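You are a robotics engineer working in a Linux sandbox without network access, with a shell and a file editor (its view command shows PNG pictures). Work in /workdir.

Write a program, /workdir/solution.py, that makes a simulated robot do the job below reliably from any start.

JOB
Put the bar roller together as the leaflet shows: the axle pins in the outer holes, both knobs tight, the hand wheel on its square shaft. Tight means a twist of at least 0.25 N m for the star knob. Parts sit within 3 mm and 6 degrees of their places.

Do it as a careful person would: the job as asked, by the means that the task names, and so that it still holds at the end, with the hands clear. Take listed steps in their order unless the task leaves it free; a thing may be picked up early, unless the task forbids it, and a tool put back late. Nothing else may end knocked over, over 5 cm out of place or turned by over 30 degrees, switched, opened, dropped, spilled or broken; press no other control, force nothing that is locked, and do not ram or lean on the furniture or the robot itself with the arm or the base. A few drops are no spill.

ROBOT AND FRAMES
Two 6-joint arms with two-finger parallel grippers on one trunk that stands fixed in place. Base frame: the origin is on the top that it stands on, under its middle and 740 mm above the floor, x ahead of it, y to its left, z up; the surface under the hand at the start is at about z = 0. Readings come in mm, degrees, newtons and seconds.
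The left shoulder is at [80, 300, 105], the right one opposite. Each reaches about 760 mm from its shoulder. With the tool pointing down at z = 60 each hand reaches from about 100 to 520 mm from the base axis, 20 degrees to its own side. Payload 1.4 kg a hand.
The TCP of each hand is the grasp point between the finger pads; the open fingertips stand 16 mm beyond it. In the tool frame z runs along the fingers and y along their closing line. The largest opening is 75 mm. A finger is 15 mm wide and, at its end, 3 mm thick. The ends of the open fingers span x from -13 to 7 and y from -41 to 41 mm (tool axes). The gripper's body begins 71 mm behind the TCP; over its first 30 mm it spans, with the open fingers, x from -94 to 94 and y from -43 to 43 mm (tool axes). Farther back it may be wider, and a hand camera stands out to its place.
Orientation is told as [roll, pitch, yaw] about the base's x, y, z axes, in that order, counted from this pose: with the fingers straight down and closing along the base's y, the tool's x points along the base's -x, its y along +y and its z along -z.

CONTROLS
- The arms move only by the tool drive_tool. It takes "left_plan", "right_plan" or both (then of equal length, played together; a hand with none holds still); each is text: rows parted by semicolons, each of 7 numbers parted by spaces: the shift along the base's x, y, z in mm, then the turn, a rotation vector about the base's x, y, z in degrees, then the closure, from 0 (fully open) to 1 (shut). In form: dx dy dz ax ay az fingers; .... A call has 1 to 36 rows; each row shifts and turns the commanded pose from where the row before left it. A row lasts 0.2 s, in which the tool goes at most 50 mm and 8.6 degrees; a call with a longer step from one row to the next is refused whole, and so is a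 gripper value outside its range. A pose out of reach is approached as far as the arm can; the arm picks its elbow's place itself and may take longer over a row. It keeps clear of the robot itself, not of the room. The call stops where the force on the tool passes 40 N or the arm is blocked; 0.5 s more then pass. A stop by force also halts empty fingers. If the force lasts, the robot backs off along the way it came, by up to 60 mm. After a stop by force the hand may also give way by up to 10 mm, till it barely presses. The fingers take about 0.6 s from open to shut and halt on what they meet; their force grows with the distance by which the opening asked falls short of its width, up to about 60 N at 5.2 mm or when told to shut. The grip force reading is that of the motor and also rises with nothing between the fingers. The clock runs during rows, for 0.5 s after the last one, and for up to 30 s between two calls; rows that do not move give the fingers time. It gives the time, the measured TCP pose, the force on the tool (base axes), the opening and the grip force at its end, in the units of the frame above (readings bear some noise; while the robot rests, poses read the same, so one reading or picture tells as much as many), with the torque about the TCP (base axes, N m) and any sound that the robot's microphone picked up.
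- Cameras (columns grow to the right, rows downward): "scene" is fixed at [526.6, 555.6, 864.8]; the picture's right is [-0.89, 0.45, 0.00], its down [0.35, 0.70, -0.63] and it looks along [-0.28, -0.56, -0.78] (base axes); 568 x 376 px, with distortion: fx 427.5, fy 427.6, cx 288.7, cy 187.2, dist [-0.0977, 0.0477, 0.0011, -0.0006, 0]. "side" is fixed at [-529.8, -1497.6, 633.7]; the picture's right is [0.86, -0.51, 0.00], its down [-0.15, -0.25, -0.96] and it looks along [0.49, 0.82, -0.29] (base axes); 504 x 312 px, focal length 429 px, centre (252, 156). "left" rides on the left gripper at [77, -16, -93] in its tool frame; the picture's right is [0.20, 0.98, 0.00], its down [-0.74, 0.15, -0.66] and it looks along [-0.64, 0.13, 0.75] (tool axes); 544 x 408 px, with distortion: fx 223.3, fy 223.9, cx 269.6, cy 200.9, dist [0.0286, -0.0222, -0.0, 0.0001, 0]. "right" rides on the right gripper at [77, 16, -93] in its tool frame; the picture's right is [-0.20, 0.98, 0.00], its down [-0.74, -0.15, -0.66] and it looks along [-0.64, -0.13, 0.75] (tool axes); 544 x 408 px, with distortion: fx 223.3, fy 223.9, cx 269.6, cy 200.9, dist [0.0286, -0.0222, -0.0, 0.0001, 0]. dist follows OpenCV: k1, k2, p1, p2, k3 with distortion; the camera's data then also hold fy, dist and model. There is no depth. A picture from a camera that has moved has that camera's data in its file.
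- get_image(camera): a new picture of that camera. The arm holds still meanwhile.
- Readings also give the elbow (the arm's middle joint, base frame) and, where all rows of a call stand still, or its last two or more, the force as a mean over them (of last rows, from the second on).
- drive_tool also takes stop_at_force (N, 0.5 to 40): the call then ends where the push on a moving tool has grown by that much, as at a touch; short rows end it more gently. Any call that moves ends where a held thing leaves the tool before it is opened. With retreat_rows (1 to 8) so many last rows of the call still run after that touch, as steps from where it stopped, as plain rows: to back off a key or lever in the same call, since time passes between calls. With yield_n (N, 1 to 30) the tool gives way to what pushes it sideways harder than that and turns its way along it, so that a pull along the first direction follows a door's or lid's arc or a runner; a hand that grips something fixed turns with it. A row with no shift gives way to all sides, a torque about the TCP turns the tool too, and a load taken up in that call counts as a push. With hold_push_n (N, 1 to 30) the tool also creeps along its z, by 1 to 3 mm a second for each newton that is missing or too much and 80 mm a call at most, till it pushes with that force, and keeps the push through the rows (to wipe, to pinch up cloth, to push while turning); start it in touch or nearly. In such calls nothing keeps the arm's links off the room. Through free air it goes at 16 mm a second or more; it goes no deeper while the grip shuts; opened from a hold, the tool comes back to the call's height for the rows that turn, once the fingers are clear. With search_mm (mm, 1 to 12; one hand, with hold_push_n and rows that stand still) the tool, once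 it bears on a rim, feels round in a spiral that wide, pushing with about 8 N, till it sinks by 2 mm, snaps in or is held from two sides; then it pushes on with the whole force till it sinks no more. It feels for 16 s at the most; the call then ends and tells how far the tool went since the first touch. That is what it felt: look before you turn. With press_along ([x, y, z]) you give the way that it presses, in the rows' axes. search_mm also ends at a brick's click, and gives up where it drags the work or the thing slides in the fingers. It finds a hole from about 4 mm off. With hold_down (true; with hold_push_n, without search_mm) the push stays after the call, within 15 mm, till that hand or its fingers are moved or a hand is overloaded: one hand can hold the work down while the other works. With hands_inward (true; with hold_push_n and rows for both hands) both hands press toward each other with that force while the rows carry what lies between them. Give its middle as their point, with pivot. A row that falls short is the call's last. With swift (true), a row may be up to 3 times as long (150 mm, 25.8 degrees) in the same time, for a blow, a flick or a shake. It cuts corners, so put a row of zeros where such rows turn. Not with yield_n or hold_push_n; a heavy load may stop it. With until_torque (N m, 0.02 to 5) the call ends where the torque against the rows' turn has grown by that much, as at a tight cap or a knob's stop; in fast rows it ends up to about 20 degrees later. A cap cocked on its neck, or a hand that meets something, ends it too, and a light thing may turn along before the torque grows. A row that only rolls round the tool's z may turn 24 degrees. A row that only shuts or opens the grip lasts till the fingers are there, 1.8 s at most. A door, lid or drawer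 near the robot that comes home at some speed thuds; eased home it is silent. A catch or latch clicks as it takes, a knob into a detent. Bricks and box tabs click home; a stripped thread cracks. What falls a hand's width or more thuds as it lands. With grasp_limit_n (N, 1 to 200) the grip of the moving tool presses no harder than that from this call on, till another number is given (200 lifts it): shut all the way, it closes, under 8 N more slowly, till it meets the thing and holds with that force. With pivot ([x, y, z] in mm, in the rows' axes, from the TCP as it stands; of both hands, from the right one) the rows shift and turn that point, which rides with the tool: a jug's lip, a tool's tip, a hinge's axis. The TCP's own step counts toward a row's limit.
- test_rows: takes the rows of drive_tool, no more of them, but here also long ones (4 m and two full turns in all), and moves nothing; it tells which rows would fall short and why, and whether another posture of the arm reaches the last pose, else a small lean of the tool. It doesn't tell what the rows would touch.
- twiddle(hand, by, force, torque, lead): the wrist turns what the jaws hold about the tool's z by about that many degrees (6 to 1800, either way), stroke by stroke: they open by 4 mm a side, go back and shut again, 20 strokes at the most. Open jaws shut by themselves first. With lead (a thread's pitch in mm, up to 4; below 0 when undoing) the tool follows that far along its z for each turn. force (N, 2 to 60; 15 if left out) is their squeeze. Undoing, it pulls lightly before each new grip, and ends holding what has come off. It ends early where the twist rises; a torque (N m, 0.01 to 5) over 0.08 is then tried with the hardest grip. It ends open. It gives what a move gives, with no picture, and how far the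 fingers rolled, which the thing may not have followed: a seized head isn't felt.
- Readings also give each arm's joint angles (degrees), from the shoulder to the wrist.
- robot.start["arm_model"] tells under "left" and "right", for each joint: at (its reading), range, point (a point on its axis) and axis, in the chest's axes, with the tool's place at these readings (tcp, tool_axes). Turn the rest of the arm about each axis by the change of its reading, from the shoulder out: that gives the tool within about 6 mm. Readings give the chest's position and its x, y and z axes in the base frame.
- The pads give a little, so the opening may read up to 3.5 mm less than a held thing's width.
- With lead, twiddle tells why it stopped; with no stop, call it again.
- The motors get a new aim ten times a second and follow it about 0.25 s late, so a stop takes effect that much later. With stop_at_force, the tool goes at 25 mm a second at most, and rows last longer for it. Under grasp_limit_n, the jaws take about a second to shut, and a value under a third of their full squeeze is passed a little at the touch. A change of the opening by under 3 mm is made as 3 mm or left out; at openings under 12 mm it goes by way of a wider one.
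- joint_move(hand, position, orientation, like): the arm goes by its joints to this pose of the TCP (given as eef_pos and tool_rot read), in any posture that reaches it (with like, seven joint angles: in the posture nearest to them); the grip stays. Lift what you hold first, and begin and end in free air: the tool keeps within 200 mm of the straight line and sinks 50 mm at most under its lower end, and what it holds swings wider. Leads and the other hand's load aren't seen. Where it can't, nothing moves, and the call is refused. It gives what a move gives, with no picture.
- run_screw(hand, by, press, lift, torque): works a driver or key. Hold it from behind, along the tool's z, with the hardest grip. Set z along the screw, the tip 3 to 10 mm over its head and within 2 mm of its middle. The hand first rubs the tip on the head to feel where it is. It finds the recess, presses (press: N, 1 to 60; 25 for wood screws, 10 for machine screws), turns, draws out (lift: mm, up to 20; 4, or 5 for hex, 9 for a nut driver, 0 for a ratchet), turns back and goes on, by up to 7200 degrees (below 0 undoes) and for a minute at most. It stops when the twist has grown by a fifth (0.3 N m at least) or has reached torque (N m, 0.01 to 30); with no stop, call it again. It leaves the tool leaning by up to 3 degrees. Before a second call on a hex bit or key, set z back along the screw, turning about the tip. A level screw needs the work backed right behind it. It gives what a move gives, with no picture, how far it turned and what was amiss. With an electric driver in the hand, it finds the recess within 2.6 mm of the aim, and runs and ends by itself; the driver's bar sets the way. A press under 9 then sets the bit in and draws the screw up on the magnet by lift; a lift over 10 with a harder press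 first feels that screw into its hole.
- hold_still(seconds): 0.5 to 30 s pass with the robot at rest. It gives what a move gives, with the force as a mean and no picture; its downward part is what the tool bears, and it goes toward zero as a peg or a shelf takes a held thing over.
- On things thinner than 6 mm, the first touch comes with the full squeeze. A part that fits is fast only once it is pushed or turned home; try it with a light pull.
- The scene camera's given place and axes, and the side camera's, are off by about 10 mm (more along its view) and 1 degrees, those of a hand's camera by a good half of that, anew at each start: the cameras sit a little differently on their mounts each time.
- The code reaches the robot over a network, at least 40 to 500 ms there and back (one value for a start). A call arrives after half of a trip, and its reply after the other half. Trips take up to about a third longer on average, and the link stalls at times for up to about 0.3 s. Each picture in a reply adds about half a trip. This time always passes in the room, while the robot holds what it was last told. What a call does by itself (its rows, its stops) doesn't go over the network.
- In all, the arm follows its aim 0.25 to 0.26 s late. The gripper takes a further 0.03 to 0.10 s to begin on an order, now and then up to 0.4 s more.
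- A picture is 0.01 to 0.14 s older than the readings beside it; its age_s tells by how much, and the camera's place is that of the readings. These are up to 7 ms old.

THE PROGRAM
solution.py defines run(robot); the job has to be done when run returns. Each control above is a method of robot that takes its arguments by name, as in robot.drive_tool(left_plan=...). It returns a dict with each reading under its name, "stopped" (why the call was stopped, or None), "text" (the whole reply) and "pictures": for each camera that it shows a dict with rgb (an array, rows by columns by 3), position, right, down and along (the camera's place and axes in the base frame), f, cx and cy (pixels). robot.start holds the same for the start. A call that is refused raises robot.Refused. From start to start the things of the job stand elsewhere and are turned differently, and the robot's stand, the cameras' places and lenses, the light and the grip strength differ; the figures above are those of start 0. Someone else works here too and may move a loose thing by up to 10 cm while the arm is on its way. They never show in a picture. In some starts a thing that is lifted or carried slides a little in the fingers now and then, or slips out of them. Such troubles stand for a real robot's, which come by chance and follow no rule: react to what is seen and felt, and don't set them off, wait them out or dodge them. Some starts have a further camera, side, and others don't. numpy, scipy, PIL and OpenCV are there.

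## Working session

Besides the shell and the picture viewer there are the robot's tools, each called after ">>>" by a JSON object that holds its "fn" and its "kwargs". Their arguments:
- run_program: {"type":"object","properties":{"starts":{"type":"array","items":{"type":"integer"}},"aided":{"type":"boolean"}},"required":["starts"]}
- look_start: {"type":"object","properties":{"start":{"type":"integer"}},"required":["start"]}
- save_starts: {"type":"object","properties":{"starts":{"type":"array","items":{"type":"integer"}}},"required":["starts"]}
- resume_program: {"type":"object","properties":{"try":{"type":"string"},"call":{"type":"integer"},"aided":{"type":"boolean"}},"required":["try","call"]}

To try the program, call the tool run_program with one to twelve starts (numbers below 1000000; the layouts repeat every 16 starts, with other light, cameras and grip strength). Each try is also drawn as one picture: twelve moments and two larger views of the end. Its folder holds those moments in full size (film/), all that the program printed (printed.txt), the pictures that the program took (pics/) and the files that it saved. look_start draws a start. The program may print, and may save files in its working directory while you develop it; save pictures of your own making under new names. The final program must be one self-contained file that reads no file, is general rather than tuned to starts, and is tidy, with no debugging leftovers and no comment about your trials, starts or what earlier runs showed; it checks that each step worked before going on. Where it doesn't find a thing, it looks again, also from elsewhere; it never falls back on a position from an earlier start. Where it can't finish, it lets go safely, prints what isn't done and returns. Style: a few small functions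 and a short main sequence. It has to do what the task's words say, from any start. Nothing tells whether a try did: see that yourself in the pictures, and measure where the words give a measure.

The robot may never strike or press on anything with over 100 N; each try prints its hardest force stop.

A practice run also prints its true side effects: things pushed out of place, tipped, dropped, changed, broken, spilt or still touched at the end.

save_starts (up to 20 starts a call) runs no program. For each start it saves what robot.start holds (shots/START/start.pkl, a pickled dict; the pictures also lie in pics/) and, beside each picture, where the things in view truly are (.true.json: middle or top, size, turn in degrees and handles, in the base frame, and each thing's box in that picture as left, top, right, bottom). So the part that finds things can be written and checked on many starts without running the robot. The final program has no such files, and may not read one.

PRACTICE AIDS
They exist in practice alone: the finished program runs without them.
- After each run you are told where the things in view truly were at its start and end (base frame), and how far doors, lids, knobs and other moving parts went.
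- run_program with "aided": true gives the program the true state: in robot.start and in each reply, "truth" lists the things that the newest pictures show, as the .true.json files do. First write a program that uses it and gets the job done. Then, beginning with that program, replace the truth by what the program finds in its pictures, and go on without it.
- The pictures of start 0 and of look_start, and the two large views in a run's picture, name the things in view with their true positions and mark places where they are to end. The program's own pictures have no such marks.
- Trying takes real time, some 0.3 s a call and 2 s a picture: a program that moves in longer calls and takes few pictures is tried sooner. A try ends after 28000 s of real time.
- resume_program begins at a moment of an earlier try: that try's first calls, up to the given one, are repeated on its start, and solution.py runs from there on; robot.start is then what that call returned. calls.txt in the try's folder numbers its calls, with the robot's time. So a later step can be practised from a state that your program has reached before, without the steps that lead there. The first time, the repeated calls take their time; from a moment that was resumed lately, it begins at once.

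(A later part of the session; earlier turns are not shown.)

View /workdir/v/m.png

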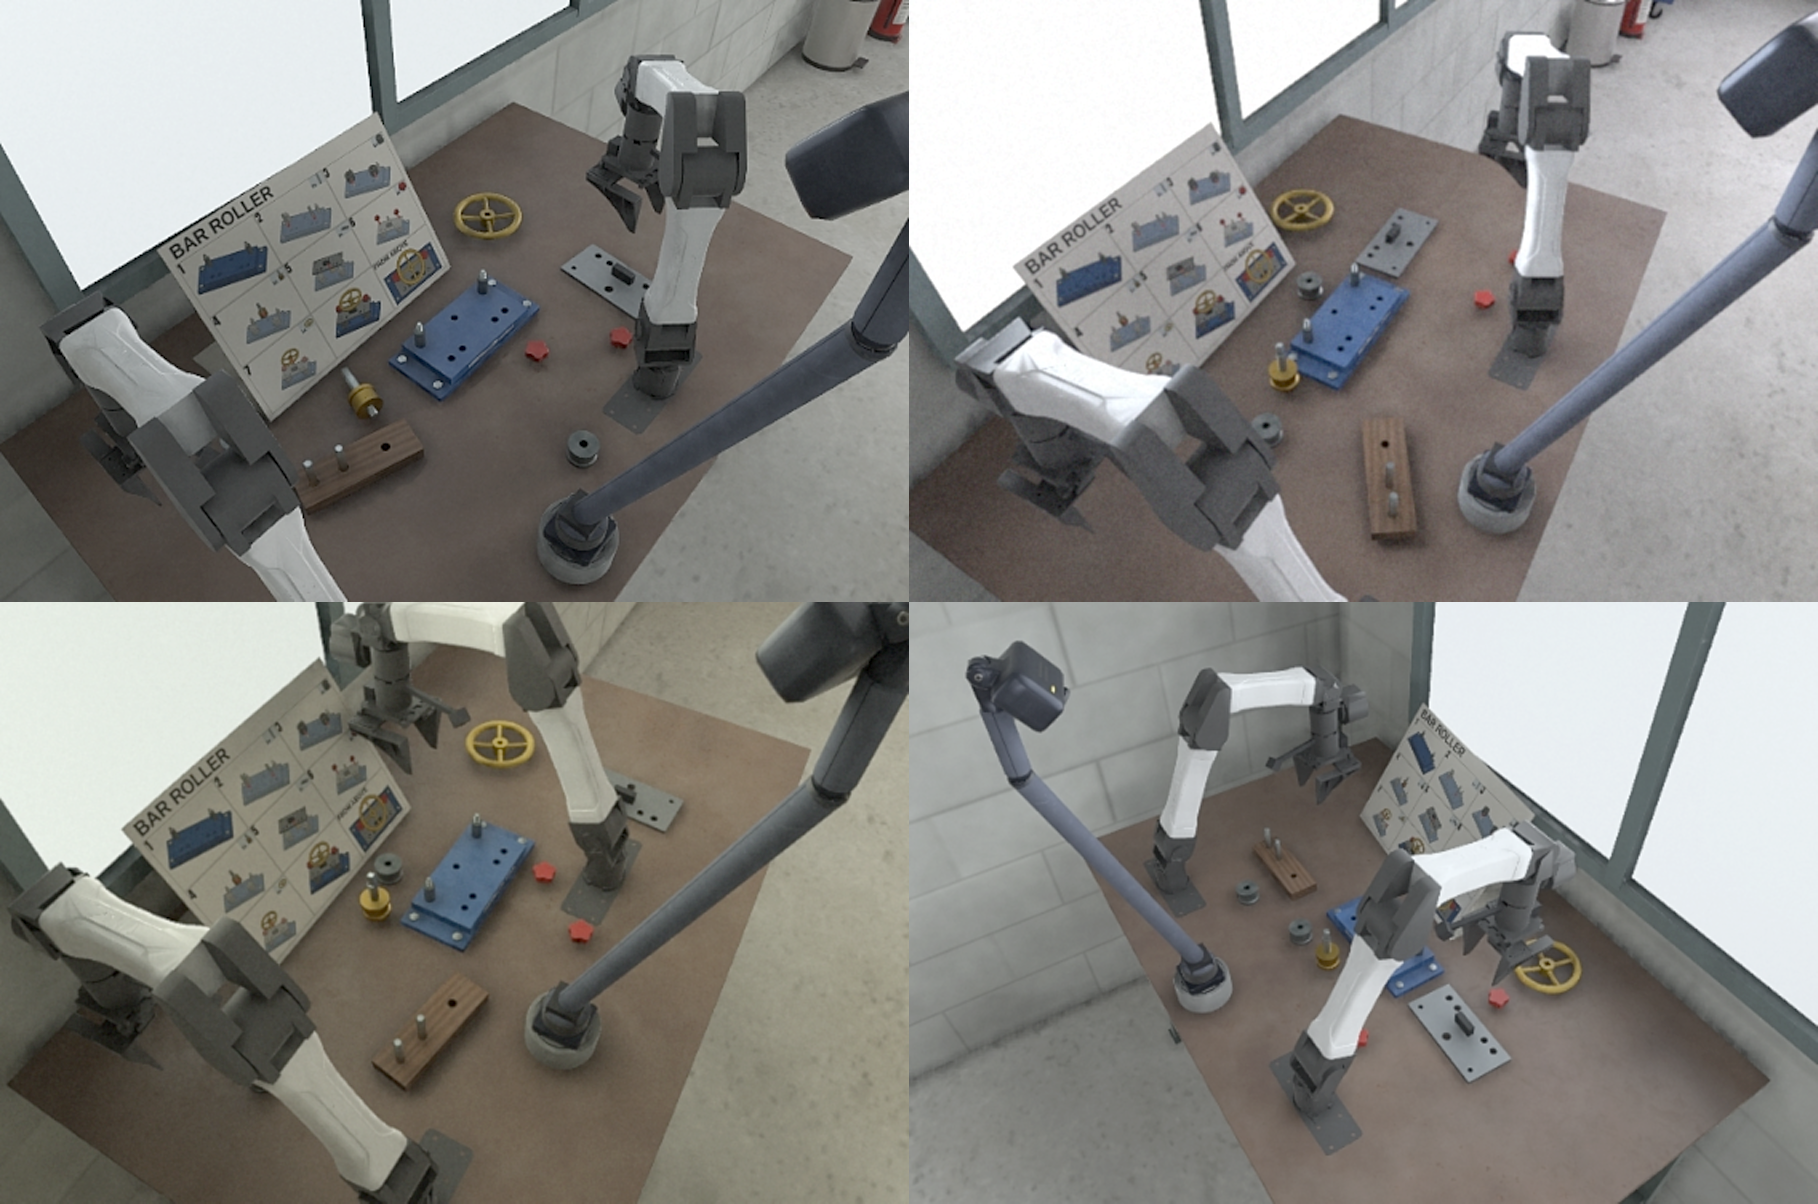

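```bash
cd /workdir && ls -la . src runs | head -100 && cat build.py && cat src/a_head.py src/b_shapes.py
```

```text
.:
total 316
drwxr-xr-x  8 agent agent   4096 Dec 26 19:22 .
drwxr-xr-x 22 root  root    4096 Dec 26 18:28 ..
-rw-r--r--  1 agent agent     49 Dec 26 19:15 .gitignore
-rw-r--r--  1 agent agent   2156 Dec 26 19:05 S.py
-rw-r--r--  1 agent agent 145300 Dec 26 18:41 ba0.pkl
-rw-r--r--  1 agent agent   4491 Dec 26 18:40 ba0.py
-rw-r--r--  1 agent agent    269 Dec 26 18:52 build.py
-rw-r--r--  1 agent agent   2045 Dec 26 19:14 bun.py
-rw-r--r--  1 agent agent    916 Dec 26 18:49 cal0.pkl
-rw-r--r--  1 agent agent    619 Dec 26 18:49 cal0.py
-rw-r--r--  1 agent agent   1361 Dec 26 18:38 cam.py
-rw-r--r--  1 agent agent   2555 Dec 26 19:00 cov.py
-rw-r--r--  1 agent agent   2388 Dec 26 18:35 devlib.py
-rw-r--r--  1 agent agent   4626 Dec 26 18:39 edge.py
-rw-r--r--  1 agent agent   1440 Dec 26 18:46 exp.py
-rw-r--r--  1 agent agent   2270 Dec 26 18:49 kfit.py
-rw-r--r--  1 agent agent   1875 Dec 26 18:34 kin.py
-rw-r--r--  1 agent agent    701 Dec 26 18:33 mont.py
drwxr-xr-x  2 agent agent   4096 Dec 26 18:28 pics
-rw-r--r--  1 agent agent   6000 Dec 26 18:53 pm.py
drwxr-xr-x 23 agent agent   4096 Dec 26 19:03 runs
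drwxr-xr-x 18 agent agent   4096 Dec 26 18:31 shots
-rw-r--r--  1 agent agent  21704 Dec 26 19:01 solution.py
drwxr-xr-x  2 agent agent   4096 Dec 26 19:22 src
drwxr-xr-x  3 agent agent   4096 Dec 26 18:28 start0
-rw-r--r--  1 agent agent    794 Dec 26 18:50 t1.py
-rw-r--r--  1 agent agent   1014 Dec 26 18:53 t2.py
-rw-r--r--  1 agent agent   1404 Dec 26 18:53 t3.py
-rw-r--r--  1 agent agent    664 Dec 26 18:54 t4.py
-rw-r--r--  1 agent agent    983 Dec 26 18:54 t5.py
-rw-r--r--  1 agent agent    516 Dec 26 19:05 t6.py
-rw-r--r--  1 agent agent   1587 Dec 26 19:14 t7.py
-rw-r--r--  1 agent agent    811 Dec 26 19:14 t8.py
-rw-r--r--  1 agent agent   1585 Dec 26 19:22 t9.py
drwxr-xr-x  2 agent agent   4096 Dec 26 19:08 v
-rw-r--r--  1 agent agent   1403 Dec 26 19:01 x_survey.py

runs:
total 92
drwxr-xr-x 23 agent agent 4096 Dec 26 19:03 .
drwxr-xr-x  8 agent agent 4096 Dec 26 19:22 ..
drwxr-xr-x  3 agent agent 4096 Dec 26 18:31 002_start1
drwxr-xr-x  4 agent agent 4096 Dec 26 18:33 003_start0
drwxr-xr-x  4 agent agent 4096 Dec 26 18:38 004_start0
drwxr-xr-x  4 agent agent 4096 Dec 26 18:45 005_start0
drwxr-xr-x  4 agent agent 4096 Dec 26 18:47 006_start0
drwxr-xr-x  4 agent agent 4096 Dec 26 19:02 007_start0
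drwxr-xr-x  4 agent agent 4096 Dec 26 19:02 007_start1
drwxr-xr-x  4 agent agent 4096 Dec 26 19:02 007_start2
drwxr-xr-x  4 agent agent 4096 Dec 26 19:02 007_start3
drwxr-xr-x  4 agent agent 4096 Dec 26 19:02 007_start4
drwxr-xr-x  4 agent agent 4096 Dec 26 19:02 007_start5
drwxr-xr-x  4 agent agent 4096 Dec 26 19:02 007_start6
drwxr-xr-x  4 agent agent 4096 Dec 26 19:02 007_start7
drwxr-xr-x  4 agent agent 4096 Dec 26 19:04 008_start10
drwxr-xr-x  4 agent agent 4096 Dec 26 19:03 008_start11
drwxr-xr-x  4 agent agent 4096 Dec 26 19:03 008_start12
drwxr-xr-x  4 agent agent 4096 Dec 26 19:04 008_start13
drwxr-xr-x  4 agent agent 4096 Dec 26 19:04 008_start14
drwxr-xr-x  4 agent agent 4096 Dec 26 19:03 008_start15
drwxr-xr-x  4 agent agent 4096 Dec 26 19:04 008_start8
drwxr-xr-x  4 agent agent 4096 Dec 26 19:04 008_start9

src:
total 72
drwxr-xr-x 2 agent agent 4096 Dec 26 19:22 .
drwxr-xr-x 8 agent agent 4096 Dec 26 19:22 ..
-rw-r--r-- 1 agent agent 5903 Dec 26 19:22 a_head.py
-rw-r--r-- 1 agent agent 8725 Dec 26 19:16 b_shapes.py
-rw-r--r-- 1 agent agent 9038 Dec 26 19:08 c_view.py
-rw-r--r-- 1 agent agent 2665 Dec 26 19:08 d_belief.py
-rw-r--r-- 1 agent agent 6630 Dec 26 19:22 e_arm.py
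-rw-r--r-- 1 agent agent 6731 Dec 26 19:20 f_find.py
-rw-r--r-- 1 agent agent 5438 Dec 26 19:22 g_room.py
-rw-r--r-- 1 agent agent 2956 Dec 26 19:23 h_plan.py
import glob,sys
def source(extra=()):
    return ''.join(open(f).read() for f in sorted(glob.glob('/workdir/src/*.py')))+''.join('\n'+open(f).read() for f in extra)
if __name__=='__main__':
    open('/workdir/solution.py','w').write(source(sys.argv[1:]).rstrip()+'\n')
"""Assembles the bar roller: pins, idle rollers, drive roller, cover, knobs, hand wheel.

Lengths are in mm. A pose is a 4x4 matrix; a part's frame has its origin under its foot, z up.
Each arm calibrates itself on the machine's base with its hand camera. Parts are found by
colour, measured by fitting their edges, and measured again in the hand before they are set in.
"""
from collections import namedtuple
from functools import cache, cached_property
from itertools import product

import cv2
import numpy as np
from scipy.linalg import block_diag
from scipy.ndimage import gaussian_filter1d
from scipy.spatial import ConvexHull, KDTree
from scipy.spatial.transform import Rotation

inv, norm, rad = np.linalg.inv, np.linalg.norm, np.radians
X, Y, Z = np.eye(3)
dice = np.random.default_rng(0)


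class Trouble(Exception):
    """A step did not work."""


# ---------------------------------------------------------------- poses

def turn(axis, angle):
    """Pose(s) turned by angle (radians, may be an array) about axis 0, 1 or 2."""
    c, s = np.cos(angle), np.sin(angle)
    out = np.zeros(np.shape(angle) + (4, 4))
    i, j = (axis + 1) % 3, (axis + 2) % 3
    out[..., axis, axis] = out[..., 3, 3] = 1
    out[..., i, i], out[..., i, j], out[..., j, i], out[..., j, j] = c, -s, s, c
    return out


def shift(x=0.0, y=0.0, z=0.0):
    out = np.eye(4)
    out[:3, 3] = x, y, z
    return out


def pose_of(step):
    """Pose from a shift and a rotation vector."""
    out = shift(*step[:3])
    out[:3, :3] = cv2.Rodrigues(np.array(step[3:], float))[0]
    return out


def step_of(pose):
    return np.r_[pose[:3, 3], Rotation.from_matrix(pose[:3, :3]).as_rotvec()]


def steps_along(poses):
    """Shifts and rotation vectors (degrees), in the base's axes, from each pose to the next."""
    turns = Rotation.from_matrix(poses[1:, :3, :3] @ poses[:-1, :3, :3].transpose(0, 2, 1))
    return np.c_[np.diff(poses[:, :3, 3], axis=0), turns.as_rotvec(degrees=True)]


def carry(pose, points):
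    """Points under a pose; under several poses, one set of points for each."""
    moved = np.asarray(points, float) @ np.swapaxes(pose[..., :3, :3], -1, -2)
    return moved + (pose[:3, 3] if pose.ndim == 2 else pose[..., None, :3, 3])


def unit(v):
    return v / (norm(v, axis=-1, keepdims=True) + 1e-12)


def wrap(angle, period=2 * np.pi):
    return (angle + period / 2) % period - period / 2


def yaw_of(pose):
    return np.arctan2(pose[1, 0], pose[0, 0])


def lean_of(pose):
    """Degrees between a pose's z and the vertical."""
    return np.degrees(np.arccos(np.clip(pose[2, 2], -1, 1)))


def spread(*sigmas):
    """Covariance from three deviations in mm and three in degrees."""
    return np.diag(np.r_[sigmas[:3], rad(sigmas[3:])] ** 2)


def slopes(function, at, h=1e-4):
    """Value and Jacobian of a vector function."""
    value = function(at)
    return value, np.array([(function(at + d) - value) / h for d in h * np.eye(len(at))]).T


DOWN = turn(1, np.pi)


class Chain:
    """Closed-form kinematics of one arm, from the robot's own arm model."""

    def __init__(self, start, hand):
        model, used = start["arm_model"][hand], [0, 1, 3, 4, 5, 6]
        q = rad(model["at"])[used]
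        point = np.array(model["point"])[used] + [0, 0, start["chest position"][2]]
        axis = np.array(model["axis"])[used]
        tcp = np.array(model["tcp"]) + [0, 0, start["chest position"][2]]
        self.low, self.high = rad(model["range"])[used].T
        self.sign = np.sign(axis[0, 2])
        self.foot = np.array([*point[0, :2], point[1, 2]])
        self.shoulder = norm(point[1, :2] - point[0, :2])
        self.upper, self.fore = norm(point[2] - point[1]), norm(point[3] - point[2])
        self.bend = np.arccos((point[3] - point[2])[2] / self.fore) - q[1] - q[2]
        wrist = point[4] + axis[4] * (axis[4] @ (point[5] - point[4]))
        self.neck = norm(wrist - point[3])
        self.tip = DOWN @ shift(*(np.array(model["tool_axes"]) @ (tcp - wrist)))

    def links(self, q):
        """Frames of the upper arm, forearm, wrist and tool for joint angles (..., 6)."""
        q = np.moveaxis(np.asarray(q), -1, 0)
        upper = shift(*self.foot) @ turn(2, self.sign * q[0]) @ shift(self.shoulder) @ turn(1, q[1])
        fore = upper @ shift(z=self.upper) @ turn(1, q[2] + self.bend)
        wrist = fore @ shift(z=self.fore) @ turn(1, q[3] - self.bend - np.pi) @ shift(z=-self.neck)
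        tool = wrist @ turn(0, self.sign * (np.pi / 2 - q[4])) @ turn(2, -self.sign * q[5])
        return upper, fore, wrist, tool @ self.tip

    def tool(self, q):
        return self.links(q)[3]

    def joints(self, tool):
        """Joint angles for tool pose(s); NaN where out of reach."""
        wrist = tool @ inv(self.tip)
        d = wrist[..., :3, 3] - self.foot
        azimuth = np.arctan2(d[..., 1], d[..., 0])
        m = turn(2, -azimuth) @ wrist
        pitch = np.arctan2(m[..., 0, 2], m[..., 2, 2])
        side = -np.arcsin(np.clip(m[..., 1, 2], -1, 1))
        roll = np.arctan2(m[..., 1, 0], m[..., 1, 1])
        r = np.hypot(d[..., 0], d[..., 1]) - self.shoulder + self.neck * np.sin(pitch)
        z = d[..., 2] + self.neck * np.cos(pitch)
        cosine = (r * r + z * z - self.upper ** 2 - self.fore ** 2) / (2 * self.upper * self.fore)
        elbow = np.arccos(np.where(np.abs(cosine) < 1, cosine, np.nan))
        lift = np.arctan2(r, z) - np.arctan2(self.fore * np.sin(elbow), self.upper + self.fore * cosine)
        return np.stack([self.sign * azimuth, lift, elbow - self.bend,
                         wrap(np.pi + pitch - lift - elbow + self.bend),
                         np.pi / 2 - self.sign * side, -self.sign * roll], -1)

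    def margin(self, q):
        """Degrees to the nearest joint limit; negative where out of reach."""
        return np.degrees(np.nan_to_num(np.minimum(q - self.low, self.high - q), nan=-1).min(-1))



# ---------------------------------------------------------------- shapes

RED, YELLOW, BLUE, GREY, WOOD, DARK, WHITE = range(7)
ANY, HOLE = 0, 1


def circle(r, z, n=16, at=(0, 0)):
    a = (np.arange(n) + 0.5) * 2 * np.pi / n
    return np.c_[at[0] + r * np.cos(a), at[1] + r * np.sin(a), np.full(n, z)]


class Shape:
    """Convex solids, for occlusion and clearance, and edge samples, for fitting.

    An edge sample holds a point, its tangent, a radius and a kind. With a radius it stands for
    the outline of a round bar, on the side given by the radius' sign.
    """

    def __init__(self):
        self.solids, self.holes, self.edges = [], [], np.zeros((0, 8))

    def solid(self, corners, colour):
        corners = np.array(corners, float)
        planes = np.unique(ConvexHull(corners).equations.round(5), axis=0)
        self.solids.append((corners, planes, colour))
        return self

    def line(self, corners, radius=0, step=3.0):
        corners = np.array(corners, float)
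        for a, b in zip(corners, corners[1:]):
            n = max(1, int(norm(b - a) / step + 0.37))
            points = a + (np.arange(n)[:, None] + 0.5) / n * (b - a)
            for r in {radius, -radius}:
                self.edges = np.r_[self.edges, np.c_[points, np.tile([*unit(b - a), r, ANY], (n, 1))]]
        return self

    def ring(self, r, z, at=(0, 0), radius=0, kind=ANY):
        points = circle(r, z, max(20, int(2.1 * r + 0.37)), at)
        tangents = unit(np.cross(Z, points - [*at, z]))
        for side in {radius, -radius}:
            self.edges = np.r_[self.edges, np.c_[points, tangents, np.tile([side, kind], (len(points), 1))]]
        return self

    def hole(self, r, z, at=(0, 0)):
        self.holes.append((r, z, at))
        return self.ring(r, z, at, kind=HOLE)

    def bar(self, r, z0, z1, colour, at=(0, 0), rims=(0, 1)):
        for k in rims:
            self.ring(r, (z0, z1)[k], at)
        self.line([[*at, z0], [*at, z1]], radius=r, step=2.0)
        return self.solid(np.r_[circle(r, z0, at=at), circle(r, z1, at=at)], colour)

    def box(self, x0, x1, y0, y1, z0, z1, colour, rims=(0, 1), step=4.0):
        outline = [(x0, y0), (x1, y0), (x1, y1), (x0, y1), (x0, y0)]
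        for k in rims:
            self.line([(*p, (z0, z1)[k]) for p in outline], step=step)
        for p in outline[:4] if 0 in rims else ():
            self.line([(*p, z0), (*p, z1)], step=step)
        return self.solid([(*p, z) for p in outline[:4] for z in (z0, z1)], colour)

    @cached_property
    def skin(self):
        """Points all over the surface, at most about 8 mm apart."""
        points = [corners for corners, _, _ in self.solids]
        for corners, _, _ in self.solids:
            for a, b, c in corners[ConvexHull(corners).simplices]:
                n = int(max(norm(b - a), norm(c - a), norm(c - b)) / 7) + 1
                i, j = np.triu_indices(n + 1)
                points.append(a + np.outer(i, b - c) / n + np.outer(j, c - a) / n)
        points = np.concatenate(points)
        return points[np.unique(np.rint(points / 6), axis=0, return_index=True)[1]]

    def holds(self, points, grow, colour=None):
        """Which points (own frame) lie in a solid (of that colour), grown by so much."""
        return np.any([(points @ p[:, :3].T + p[:, 3]).max(-1) < grow
                       for _, p, c in self.solids if colour in (None, c)], 0)

    def hides(self, points, eye, grow):
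        """Which points (own frame) lie behind a solid, grown by so much, as seen from eye."""
        hidden = np.zeros(len(points), bool)
        for _, planes, _ in self.solids:
            height = points @ planes[:, :3].T + planes[:, 3] - grow
            climb = (eye - points) @ planes[:, :3].T
            t = -height / np.where(np.abs(climb) < 1e-9, 1e-9, climb)
            enter, leave = np.where(climb < 0, t, 0).max(1), np.where(climb < 0, 1, t).min(1)
            hidden |= np.maximum(enter, 0) < np.minimum(leave, 1)
        return hidden

    def outline(self, eye):
        """Points, tangents and kinds of the edge samples that are in sight from eye."""
        points, tangents, r, kind = self.edges[:, :3], self.edges[:, 3:6], self.edges[:, 6:7], self.edges[:, 7]
        across = np.cross(tangents, eye - points)
        ratio = np.clip(np.abs(r) / (norm(across, axis=1, keepdims=True) + 1e-9), 0, 1)
        points = points + r * np.sqrt(1 - ratio ** 2) * unit(across) \
            + np.abs(r) * ratio * unit(np.cross(across, tangents))
        seen = ~self.hides(points, eye, -0.25)
        return points[seen], tangents[seen], kind[seen]


PIN_HOLES, DRIVE_HOLE, STUDS = [(0, 66), (0, -66)], (52, 0), [(56, 76), (56, -76)]
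DECK, POST_TOP, STUD_TOP = 26.5, 58.5, 74.2


def base_shape():
    shape = Shape().box(-26, 78.2, -96, 96, 9.7, DECK, BLUE, rims=(1,)).box(-30, 82, -125, 125, 0, 9.7, BLUE)
    for at in (*PIN_HOLES, (0, 40), (0, -40), DRIVE_HOLE):
        shape.hole(6.25, DECK, at)
    for at in STUDS:
        shape.bar(8.9, DECK, POST_TOP, GREY, at).bar(4, POST_TOP, STUD_TOP - 1, GREY, at, rims=())
        shape.ring(2.9, STUD_TOP, at)
    return shape


def pin_shape():
    return Shape().bar(6, 1.5, 66.5, GREY, rims=()).ring(4.3, 68).ring(4.3, 0)


def spool(shape, z, colour):
    shape.bar(22, z, z + 6, colour, rims=(0,)).bar(19, z + 6, z + 24, colour, rims=())
    return shape.bar(22, z + 24, z + 30, colour, rims=(1,))


def drive_shape():
    shape = spool(Shape().bar(6, 0, 14.5, GREY, rims=(0,)), 14.5, YELLOW)
    return shape.bar(7.5, 44.5, 81, GREY).box(-5, 5, -5, 5, 81, 101, GREY, step=1.5)


def cover_shape():
    shape = Shape().box(-18, 72, -94, 94, 0, 6, GREY, rims=(1,)).box(8.5, 21.5, -20, 20, 6, 30, DARK, step=2.5)
    for at in (*PIN_HOLES, (0, 40), (0, -40)):
        shape.hole(6.75, 6, at)
    return shape.hole(8.25, 6, DRIVE_HOLE).hole(4.6, 6, STUDS[0]).hole(4.6, 6, STUDS[1])


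def knob_shape():
    a = rad(np.arange(-24, 337, 6))
    star = (16.9 + 2.1 * np.cos(5 * a))[:, None] * np.c_[np.cos(a), np.sin(a), 0 * a]
    shape = Shape().bar(10, 0, 10, RED, rims=(0,)).line(star + 22 * Z).line(star + 10 * Z)
    for k in range(0, 60, 12):
        shape.solid([p + z * Z for p in (*star[k:k + 9], 0 * Z) for z in (10, 22)], RED)
    return shape.solid(np.r_[circle(14.8, 10), circle(14.8, 22)], RED)


def wheel_shape():
    shape = Shape().ring(60, 20, radius=6.5).bar(13, 0, 25, YELLOW)
    shape.line(circle(5.4 * 2 ** 0.5, 25, 4)[[0, 1, 2, 3, 0]], step=1.5)
    section = circle(1, 0, 8)[:, [0, 2, 1]]
    for k in range(4):
        spoke = turn(2, k * np.pi / 2)
        shape.line(carry(spoke, [(0, 14, 20), (0, 52, 20)]), radius=3.7, step=2)
        shape.solid(carry(spoke, np.r_[3.7 * section + [0, 10, 20], 3.7 * section + [0, 60, 20]]), YELLOW)
    for k in range(16):
        ends = [carry(turn(2, (k + j) * np.pi / 8), 6.5 * section + [60, 0, 20]) for j in (0, 1)]
        shape.solid(np.concatenate(ends), YELLOW)
    return shape


def leaflet_shape():
    sheet = [(0, -210, 2), (0, 210, 2), (149, 210, 261), (149, -210, 261)]
    shape = Shape().line(sheet + sheet[:1], step=8).box(20, 36, -165, -105, 40, 48, YELLOW, rims=())
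    for colour, profile in ((WHITE, [(0, 0), (0, 2), (50, 89), (50, 0)]),
                            (GREY, [(50, 0), (50, 89), (149, 261), (193, 0)])):
        shape.solid([(x, y, z) for x, z in profile for y in (-210, 210)], colour)
    return shape


@cache
def gripper_shape(opening):
    """The gripper in the tool frame."""
    profile = [(14.7, -5.5, 2.45, 2), (7, -12.3, 4.05, 2), (-1, -19, 5.5, 2), (-10, -25, 6.8, 3),
               (-25, -35.4, 12.6, 8), (-42, -52, 19.8, 18), (-58, -100, 29, 38), (-72, -100, 29, 38)]
    shape = Shape().box(-96, 8, -45, 45, -92, -66, DARK, rims=())
    for side in (1, -1):
        inner = side * opening / 2
        levels = [[(5.75, inner + side * thick, z), (far, inner, z), (5.75, inner, z), (far, inner + side * flare, z)]
                  for z, far, thick, flare in profile]
        shape.line([level[0] for level in levels[:6]], step=1.5).line([level[1] for level in levels[:5]], step=1.5)
        shape.line([levels[0][k] for k in (1, 2, 0)], step=0.7)
        for low, high in zip(levels, levels[1:]):
            shape.solid(low + high, DARK)
    return shape


CAMERA = Shape().box(66, 106, -34, 34, -128, -88, DARK).box(0, 66, -16, 16, -128, -110, DARK)
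SHAPES = {"base": base_shape(), "leaflet": leaflet_shape(), "pin": pin_shape(), "cover": cover_shape(),
          "block": Shape().box(-90, 90, -30, 30, 0, 22, WOOD, rims=(1,)).hole(7, 22, (45, 0)),
          "idle roller": spool(Shape(), 0, GREY).hole(6.3, 30), "drive roller": drive_shape(),
          "knob": knob_shape(), "wheel": wheel_shape()}
```

```bash
cd /workdir && cat src/c_view.py src/d_belief.py
```

```text
# ---------------------------------------------------------------- pictures

class View:
    """One picture with its lens. Poses given to its methods are in the camera's frame.

    A blocker is a shape that may hide things, its pose, and the margin to leave round it.
    """

    def __init__(self, picture):
        self.arm = self.q = self.gripper = None
        self.rgb = np.asarray(picture["rgb"])
        self.size = np.array(self.rgb.shape[1::-1])
        self.focal = np.array([picture["f"], picture.get("fy", picture["f"])])
        self.middle = np.array([picture["cx"], picture["cy"]])
        self.dist = np.array(picture.get("dist", np.zeros(5)), float)
        self.told = shift(*picture["position"])
        axes = np.array([picture["right"], picture["down"], picture["along"]]).T
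        self.told[:3, :3] = Rotation.from_matrix(axes).as_matrix()

    @cached_property
    def light(self):
        return cv2.GaussianBlur((self.rgb.astype(np.float32) / 255) ** 2.2, (0, 0), 0.6)

    @cached_property
    def grain(self):
        """Strength and doubled angle of the edge at each pixel, as a 2-vector."""
        tone = np.log(cv2.GaussianBlur(self.light, (0, 0), 0.8) + 0.01)
        tone = 2.5 * tone - 1.5 * tone.mean(2, keepdims=True)
        gy, gx = np.gradient(tone, axis=(0, 1))
        doubled = np.dstack([(gx * gx - gy * gy).mean(2), (2 * gx * gy).mean(2)])
        return doubled / ((gx * gx + gy * gy).mean(2, keepdims=True) + 0.06 ** 2)

    @cached_property
    def tone(self):
        """Log brightness, and the log ratios of red and of blue to green."""
        r, g, b = np.moveaxis(np.log(cv2.GaussianBlur(self.rgb.astype(np.float32), (0, 0), 1) + 4), 2, 0)
        return np.dstack([(r + g + b) / 3, r - g, b - g])

    @cached_property
    def colours(self):
        """How much each pixel is of each colour, judged against the table's tone in this camera."""
        bright, red, blue = np.moveaxis(self.tone - self.arm.table_tone, 2, 0)
        over = lambda value, low, high: np.clip((value - low) / (high - low), 0, 1)
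        grey = over(blue - red, 0.1, 0.2) * over(blue - red, 0.75, 0.55)
        dark = over(cv2.morphologyEx(bright, cv2.MORPH_BLACKHAT, np.ones((25, 25))), 0.3, 0.7)
        return np.float32([over(red + 0.4 * blue, 0.2, 0.4), over(-blue - red, 0.15, 0.35), over(blue - red, 0.5, 0.75),
                          grey, over(red - blue, 0.05, 0.15) * over(red - blue, 0.55, 0.4), dark,
                          over(blue - red, 0.05, 0.13)])

    def shadow(self, blockers):
        """1 where the picture is free of the blockers, else 0."""
        free = np.ones(self.rgb.shape[:2], np.uint8)
        for shape, pose, _ in blockers:
            for corners, _, _ in shape.solids:
                spots = carry(pose, corners)
                if (spots[:, 2] > 5).sum() > 2:
                    cv2.fillConvexPoly(free, cv2.convexHull(self.pixels(spots[spots[:, 2] > 5]).astype(np.int32)), 0)
        return cv2.erode(free, np.ones((5, 5))).astype(np.float32)

    def pixels(self, points):
        k1, k2, p1, p2, k3 = self.dist
        x, y = np.moveaxis(points[..., :2] / np.maximum(points[..., 2:], 1), -1, 0)
        r2 = np.minimum(x * x + y * y, 3)
        gain = 1 + r2 * (k1 + r2 * (k2 + r2 * k3))
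        return np.stack([x * gain + 2 * p1 * x * y + p2 * r2, y * gain + 2 * p2 * x * y + p1 * r2], -1) \
            * self.focal + self.middle

    def inside(self, pixels, border=4):
        return ((pixels > border) & (pixels < self.size - 1 - border)).all(-1)

    def samples(self, shape, pose, blockers):
        """The shape's edge samples in sight: points, pixels, normals, and for holes which side is out."""
        points, tangents, kind = shape.outline(inv(pose)[:3, 3])
        spots = carry(pose, points)
        seen = self.inside(self.pixels(spots)) & (spots[:, 2] > 20)
        for other, place, grow in blockers:
            seen[seen] = ~other.hides(carry(inv(place), spots[seen]), inv(place)[:3, 3], grow)
        points, tangents, pixels = points[seen], tangents[seen], self.pixels(spots[seen])
        along = unit(self.pixels(carry(pose, points + 0.1 * tangents)) - pixels)
        normals = np.c_[along[:, 1], -along[:, 0]]
        outward = self.pixels(carry(pose, points + 0.1 * np.cross(tangents, Z))) - pixels
        return points, pixels, normals, np.sign((outward * normals).sum(1)) * (kind[seen] == HOLE)

    def steps(self, pixels, normals, outward, reach):
        """Offsets and strengths of the steps in colour met along each normal."""
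        s = np.arange(-reach - 3, reach + 3.1, 0.5)
        profile = 0
        for k in (-1, 0, 1):
            grid = (pixels + k * normals[:, ::-1] * [1, -1])[:, None] + s[:, None] * normals[:, None]
            profile = profile + lookup(self.light, grid, cv2.BORDER_REPLICATE) / 3
        slope = gaussian_filter1d(profile, 1.2, axis=1, order=1, mode="nearest")
        chroma = slope - slope.sum(2, keepdims=True) * profile / (profile.sum(2, keepdims=True) + 1e-4)
        step = np.where(outward[:, None], slope.mean(2) * outward[:, None],
                        np.hypot(slope.mean(2), 1.5 * norm(chroma, axis=2)))
        before, top, after = step[:, :-2], step[:, 1:-1], step[:, 2:]
        peak = (top > before) & (top >= after) & (np.abs(s[1:-1]) <= reach)
        offsets = s[1:-1] + 0.25 * (before - after) / np.minimum(before - 2 * top + after, -1e-9)
        contrast = top / (profile.mean(2)[:, 1:-1] + 0.004) ** 0.6
        return offsets, np.where(peak, np.clip((contrast - 0.008) / 0.03, 0, 1) + np.clip(contrast, 0, 0.3), 0)

    def rough(self, points, normals, pose, doubt):
        """Of the poses that the doubt allows, the one that lays most samples along edges."""
        points, (nx, ny) = points[::len(points) // 100 + 1], normals[::len(points) // 100 + 1].T
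        doubled = np.c_[nx * nx - ny * ny, 2 * nx * ny]
        moves = slopes(lambda d: self.pixels(carry(pose @ pose_of(d), points)).ravel(), np.zeros(6))[1]
        metric, prior = moves.T @ moves / len(points), inv(doubt)
        scatter = np.sqrt(np.trace(metric @ doubt))
        tries, scope = np.zeros((1, 6)), 2 * doubt
        for blur in (6, 4, 3, 2, 1.3):
            if blur > scatter:
                continue
            count = 1000 if len(tries) > 1 else int(np.clip(100 * scatter ** 2 / blur, 500, 8000))
            tries = np.r_[tries, tries[dice.integers(len(tries), size=count)]
                          + dice.normal(size=(count, 6)) @ np.linalg.cholesky(scope).T]
            turned = points @ Rotation.from_rotvec(tries[:, 3:]).as_matrix().transpose(0, 2, 1)
            grain = lookup(cv2.GaussianBlur(self.grain, (0, 0), blur) * np.hypot(1, blur / 1.5),
                           self.pixels(carry(pose, turned + tries[:, None, :3])))
            score = (grain * doubled).sum(2).mean(1) - 0.006 * ((tries @ prior) * tries).sum(1)
            tries, scope = tries[np.argsort(-score)[:25]], inv(prior + metric / (0.7 * blur) ** 2)
        return pose @ pose_of(tries[0])

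    def fit(self, shape, expected, doubt, blockers=()):
        """Fits a shape's edges, given its expected pose and the covariance of that (own frame).

        Returns a Fit, or None if too little of the shape is in sight.
        """
        prior, pose = inv(doubt), expected
        for reach, widths in ((0, ()), (5, (2.5, 1.8, 1.3, 1)), (3, (1.2, 0.8, 0.6, 0.6))):
            points, pixels, normals, outward = self.samples(shape, pose, blockers)
            if len(points) < 12:
                return None
            if not reach:
                pose = self.rough(points, normals, pose, doubt)
                continue
            offsets, strength = self.steps(pixels, normals, outward, reach)
            across = lambda p: ((self.pixels(carry(p, points)) - pixels) * normals).sum(1)
            jacobian = slopes(lambda d: across(pose @ pose_of(d)), np.zeros(6))[1]
            for width in np.repeat(widths, 2):
                miss = offsets - across(pose)[:, None]
                pull = strength * np.exp(-0.5 * (miss / width) ** 2)
                weight, miss = np.minimum(pull.max(1), 1), miss[np.arange(len(points)), pull.argmax(1)]
                information = jacobian.T @ (weight[:, None] * jacobian)
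                gradient = jacobian.T @ (weight * miss) - prior @ step_of(inv(expected) @ pose)
                pose = pose @ pose_of(np.linalg.solve(information + prior, gradient))
        away = step_of(inv(expected) @ pose)
        return Fit(pose, information, prior @ away, np.sqrt(away @ prior @ away), weight.mean(), len(points))


# A fitted pose, the picture's information on it and pull away from the expected pose, how many
# deviations lie between the two, the share of edge samples that agree, and their number.
Fit = namedtuple("Fit", "pose information pull surprise support count")


def lookup(image, pixels, border=cv2.BORDER_CONSTANT):
    return cv2.remap(image, np.clip(pixels, -99, 9999).astype(np.float32), None, cv2.INTER_LINEAR, borderMode=border)


# ---------------------------------------------------------------- what is known

FIT_ERROR = spread(0.12, 0.12, 0.12, 0.06, 0.06, 0.06)


class Belief:
    """The arms' errors and the things' poses as one Gaussian, in blocks of six numbers."""

    def __init__(self):
        self.mean, self.cov = np.zeros(0), np.zeros((0, 0))

    def block(self, doubt):
        self.mean, self.cov = np.r_[self.mean, np.zeros(6)], block_diag(self.cov, doubt)
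        return slice(len(self.mean) - 6, len(self.mean))

    def fade(self, block, keep, doubt):
        """Keeps only a share of what is known of a block."""
        self.mean[block] *= keep
        self.cov[block] *= keep
        self.cov[:, block] *= keep
        self.cov[block, block] += (1 - keep ** 2) * doubt

    def doubt(self, pose):
        """Covariance of a pose that is a function of the state, in its own frame."""
        back = inv(pose(self.mean))
        jacobian = slopes(lambda x: step_of(back @ pose(x)), self.mean)[1]
        return jacobian @ self.cov @ jacobian.T + FIT_ERROR

    def learn(self, pose, fit):
        """Takes in a fit of a pose that is a function of the state (iterated Kalman update)."""
        back, state = inv(fit.pose), self.mean
        for _ in range(2):
            miss, jacobian = slopes(lambda x: step_of(back @ pose(x)), state)
            doubt = jacobian @ self.cov @ jacobian.T + FIT_ERROR
            gain = self.cov @ jacobian.T @ inv(np.eye(6) + fit.information @ doubt)
            state = self.mean + gain @ (fit.pull - fit.information @ (miss + jacobian @ (self.mean - state)))
        cov = self.cov - gain @ fit.information @ jacobian @ self.cov
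        self.mean, self.cov = state, (cov + cov.T) / 2


class Thing:
    """A thing whose pose is known relative to the table, to another thing or to a hand."""

    def __init__(self, belief, kind):
        self.belief, self.kind, self.shape = belief, kind, SHAPES.get(kind)
        self.block, self.known = belief.block(np.zeros((6, 6))), False
        self.parent = self.pivot = self.offset = None

    def put(self, pose, doubt, parent=None, pivot=None):
        """Sets the pose anew; the doubt is in the parent's axes, about the pivot or the thing's origin."""
        self.pivot = shift(*(pose[:3, 3] if pivot is None else pivot))
        self.parent, self.offset, self.known = parent, inv(self.pivot) @ pose, True
        self.belief.fade(self.block, 0, doubt)

    def pose(self, state=None):
        state = self.belief.mean if state is None else state
        own = self.pivot @ pose_of(state[self.block]) @ self.offset
        return self.parent.pose(state) @ own if self.parent else own
```

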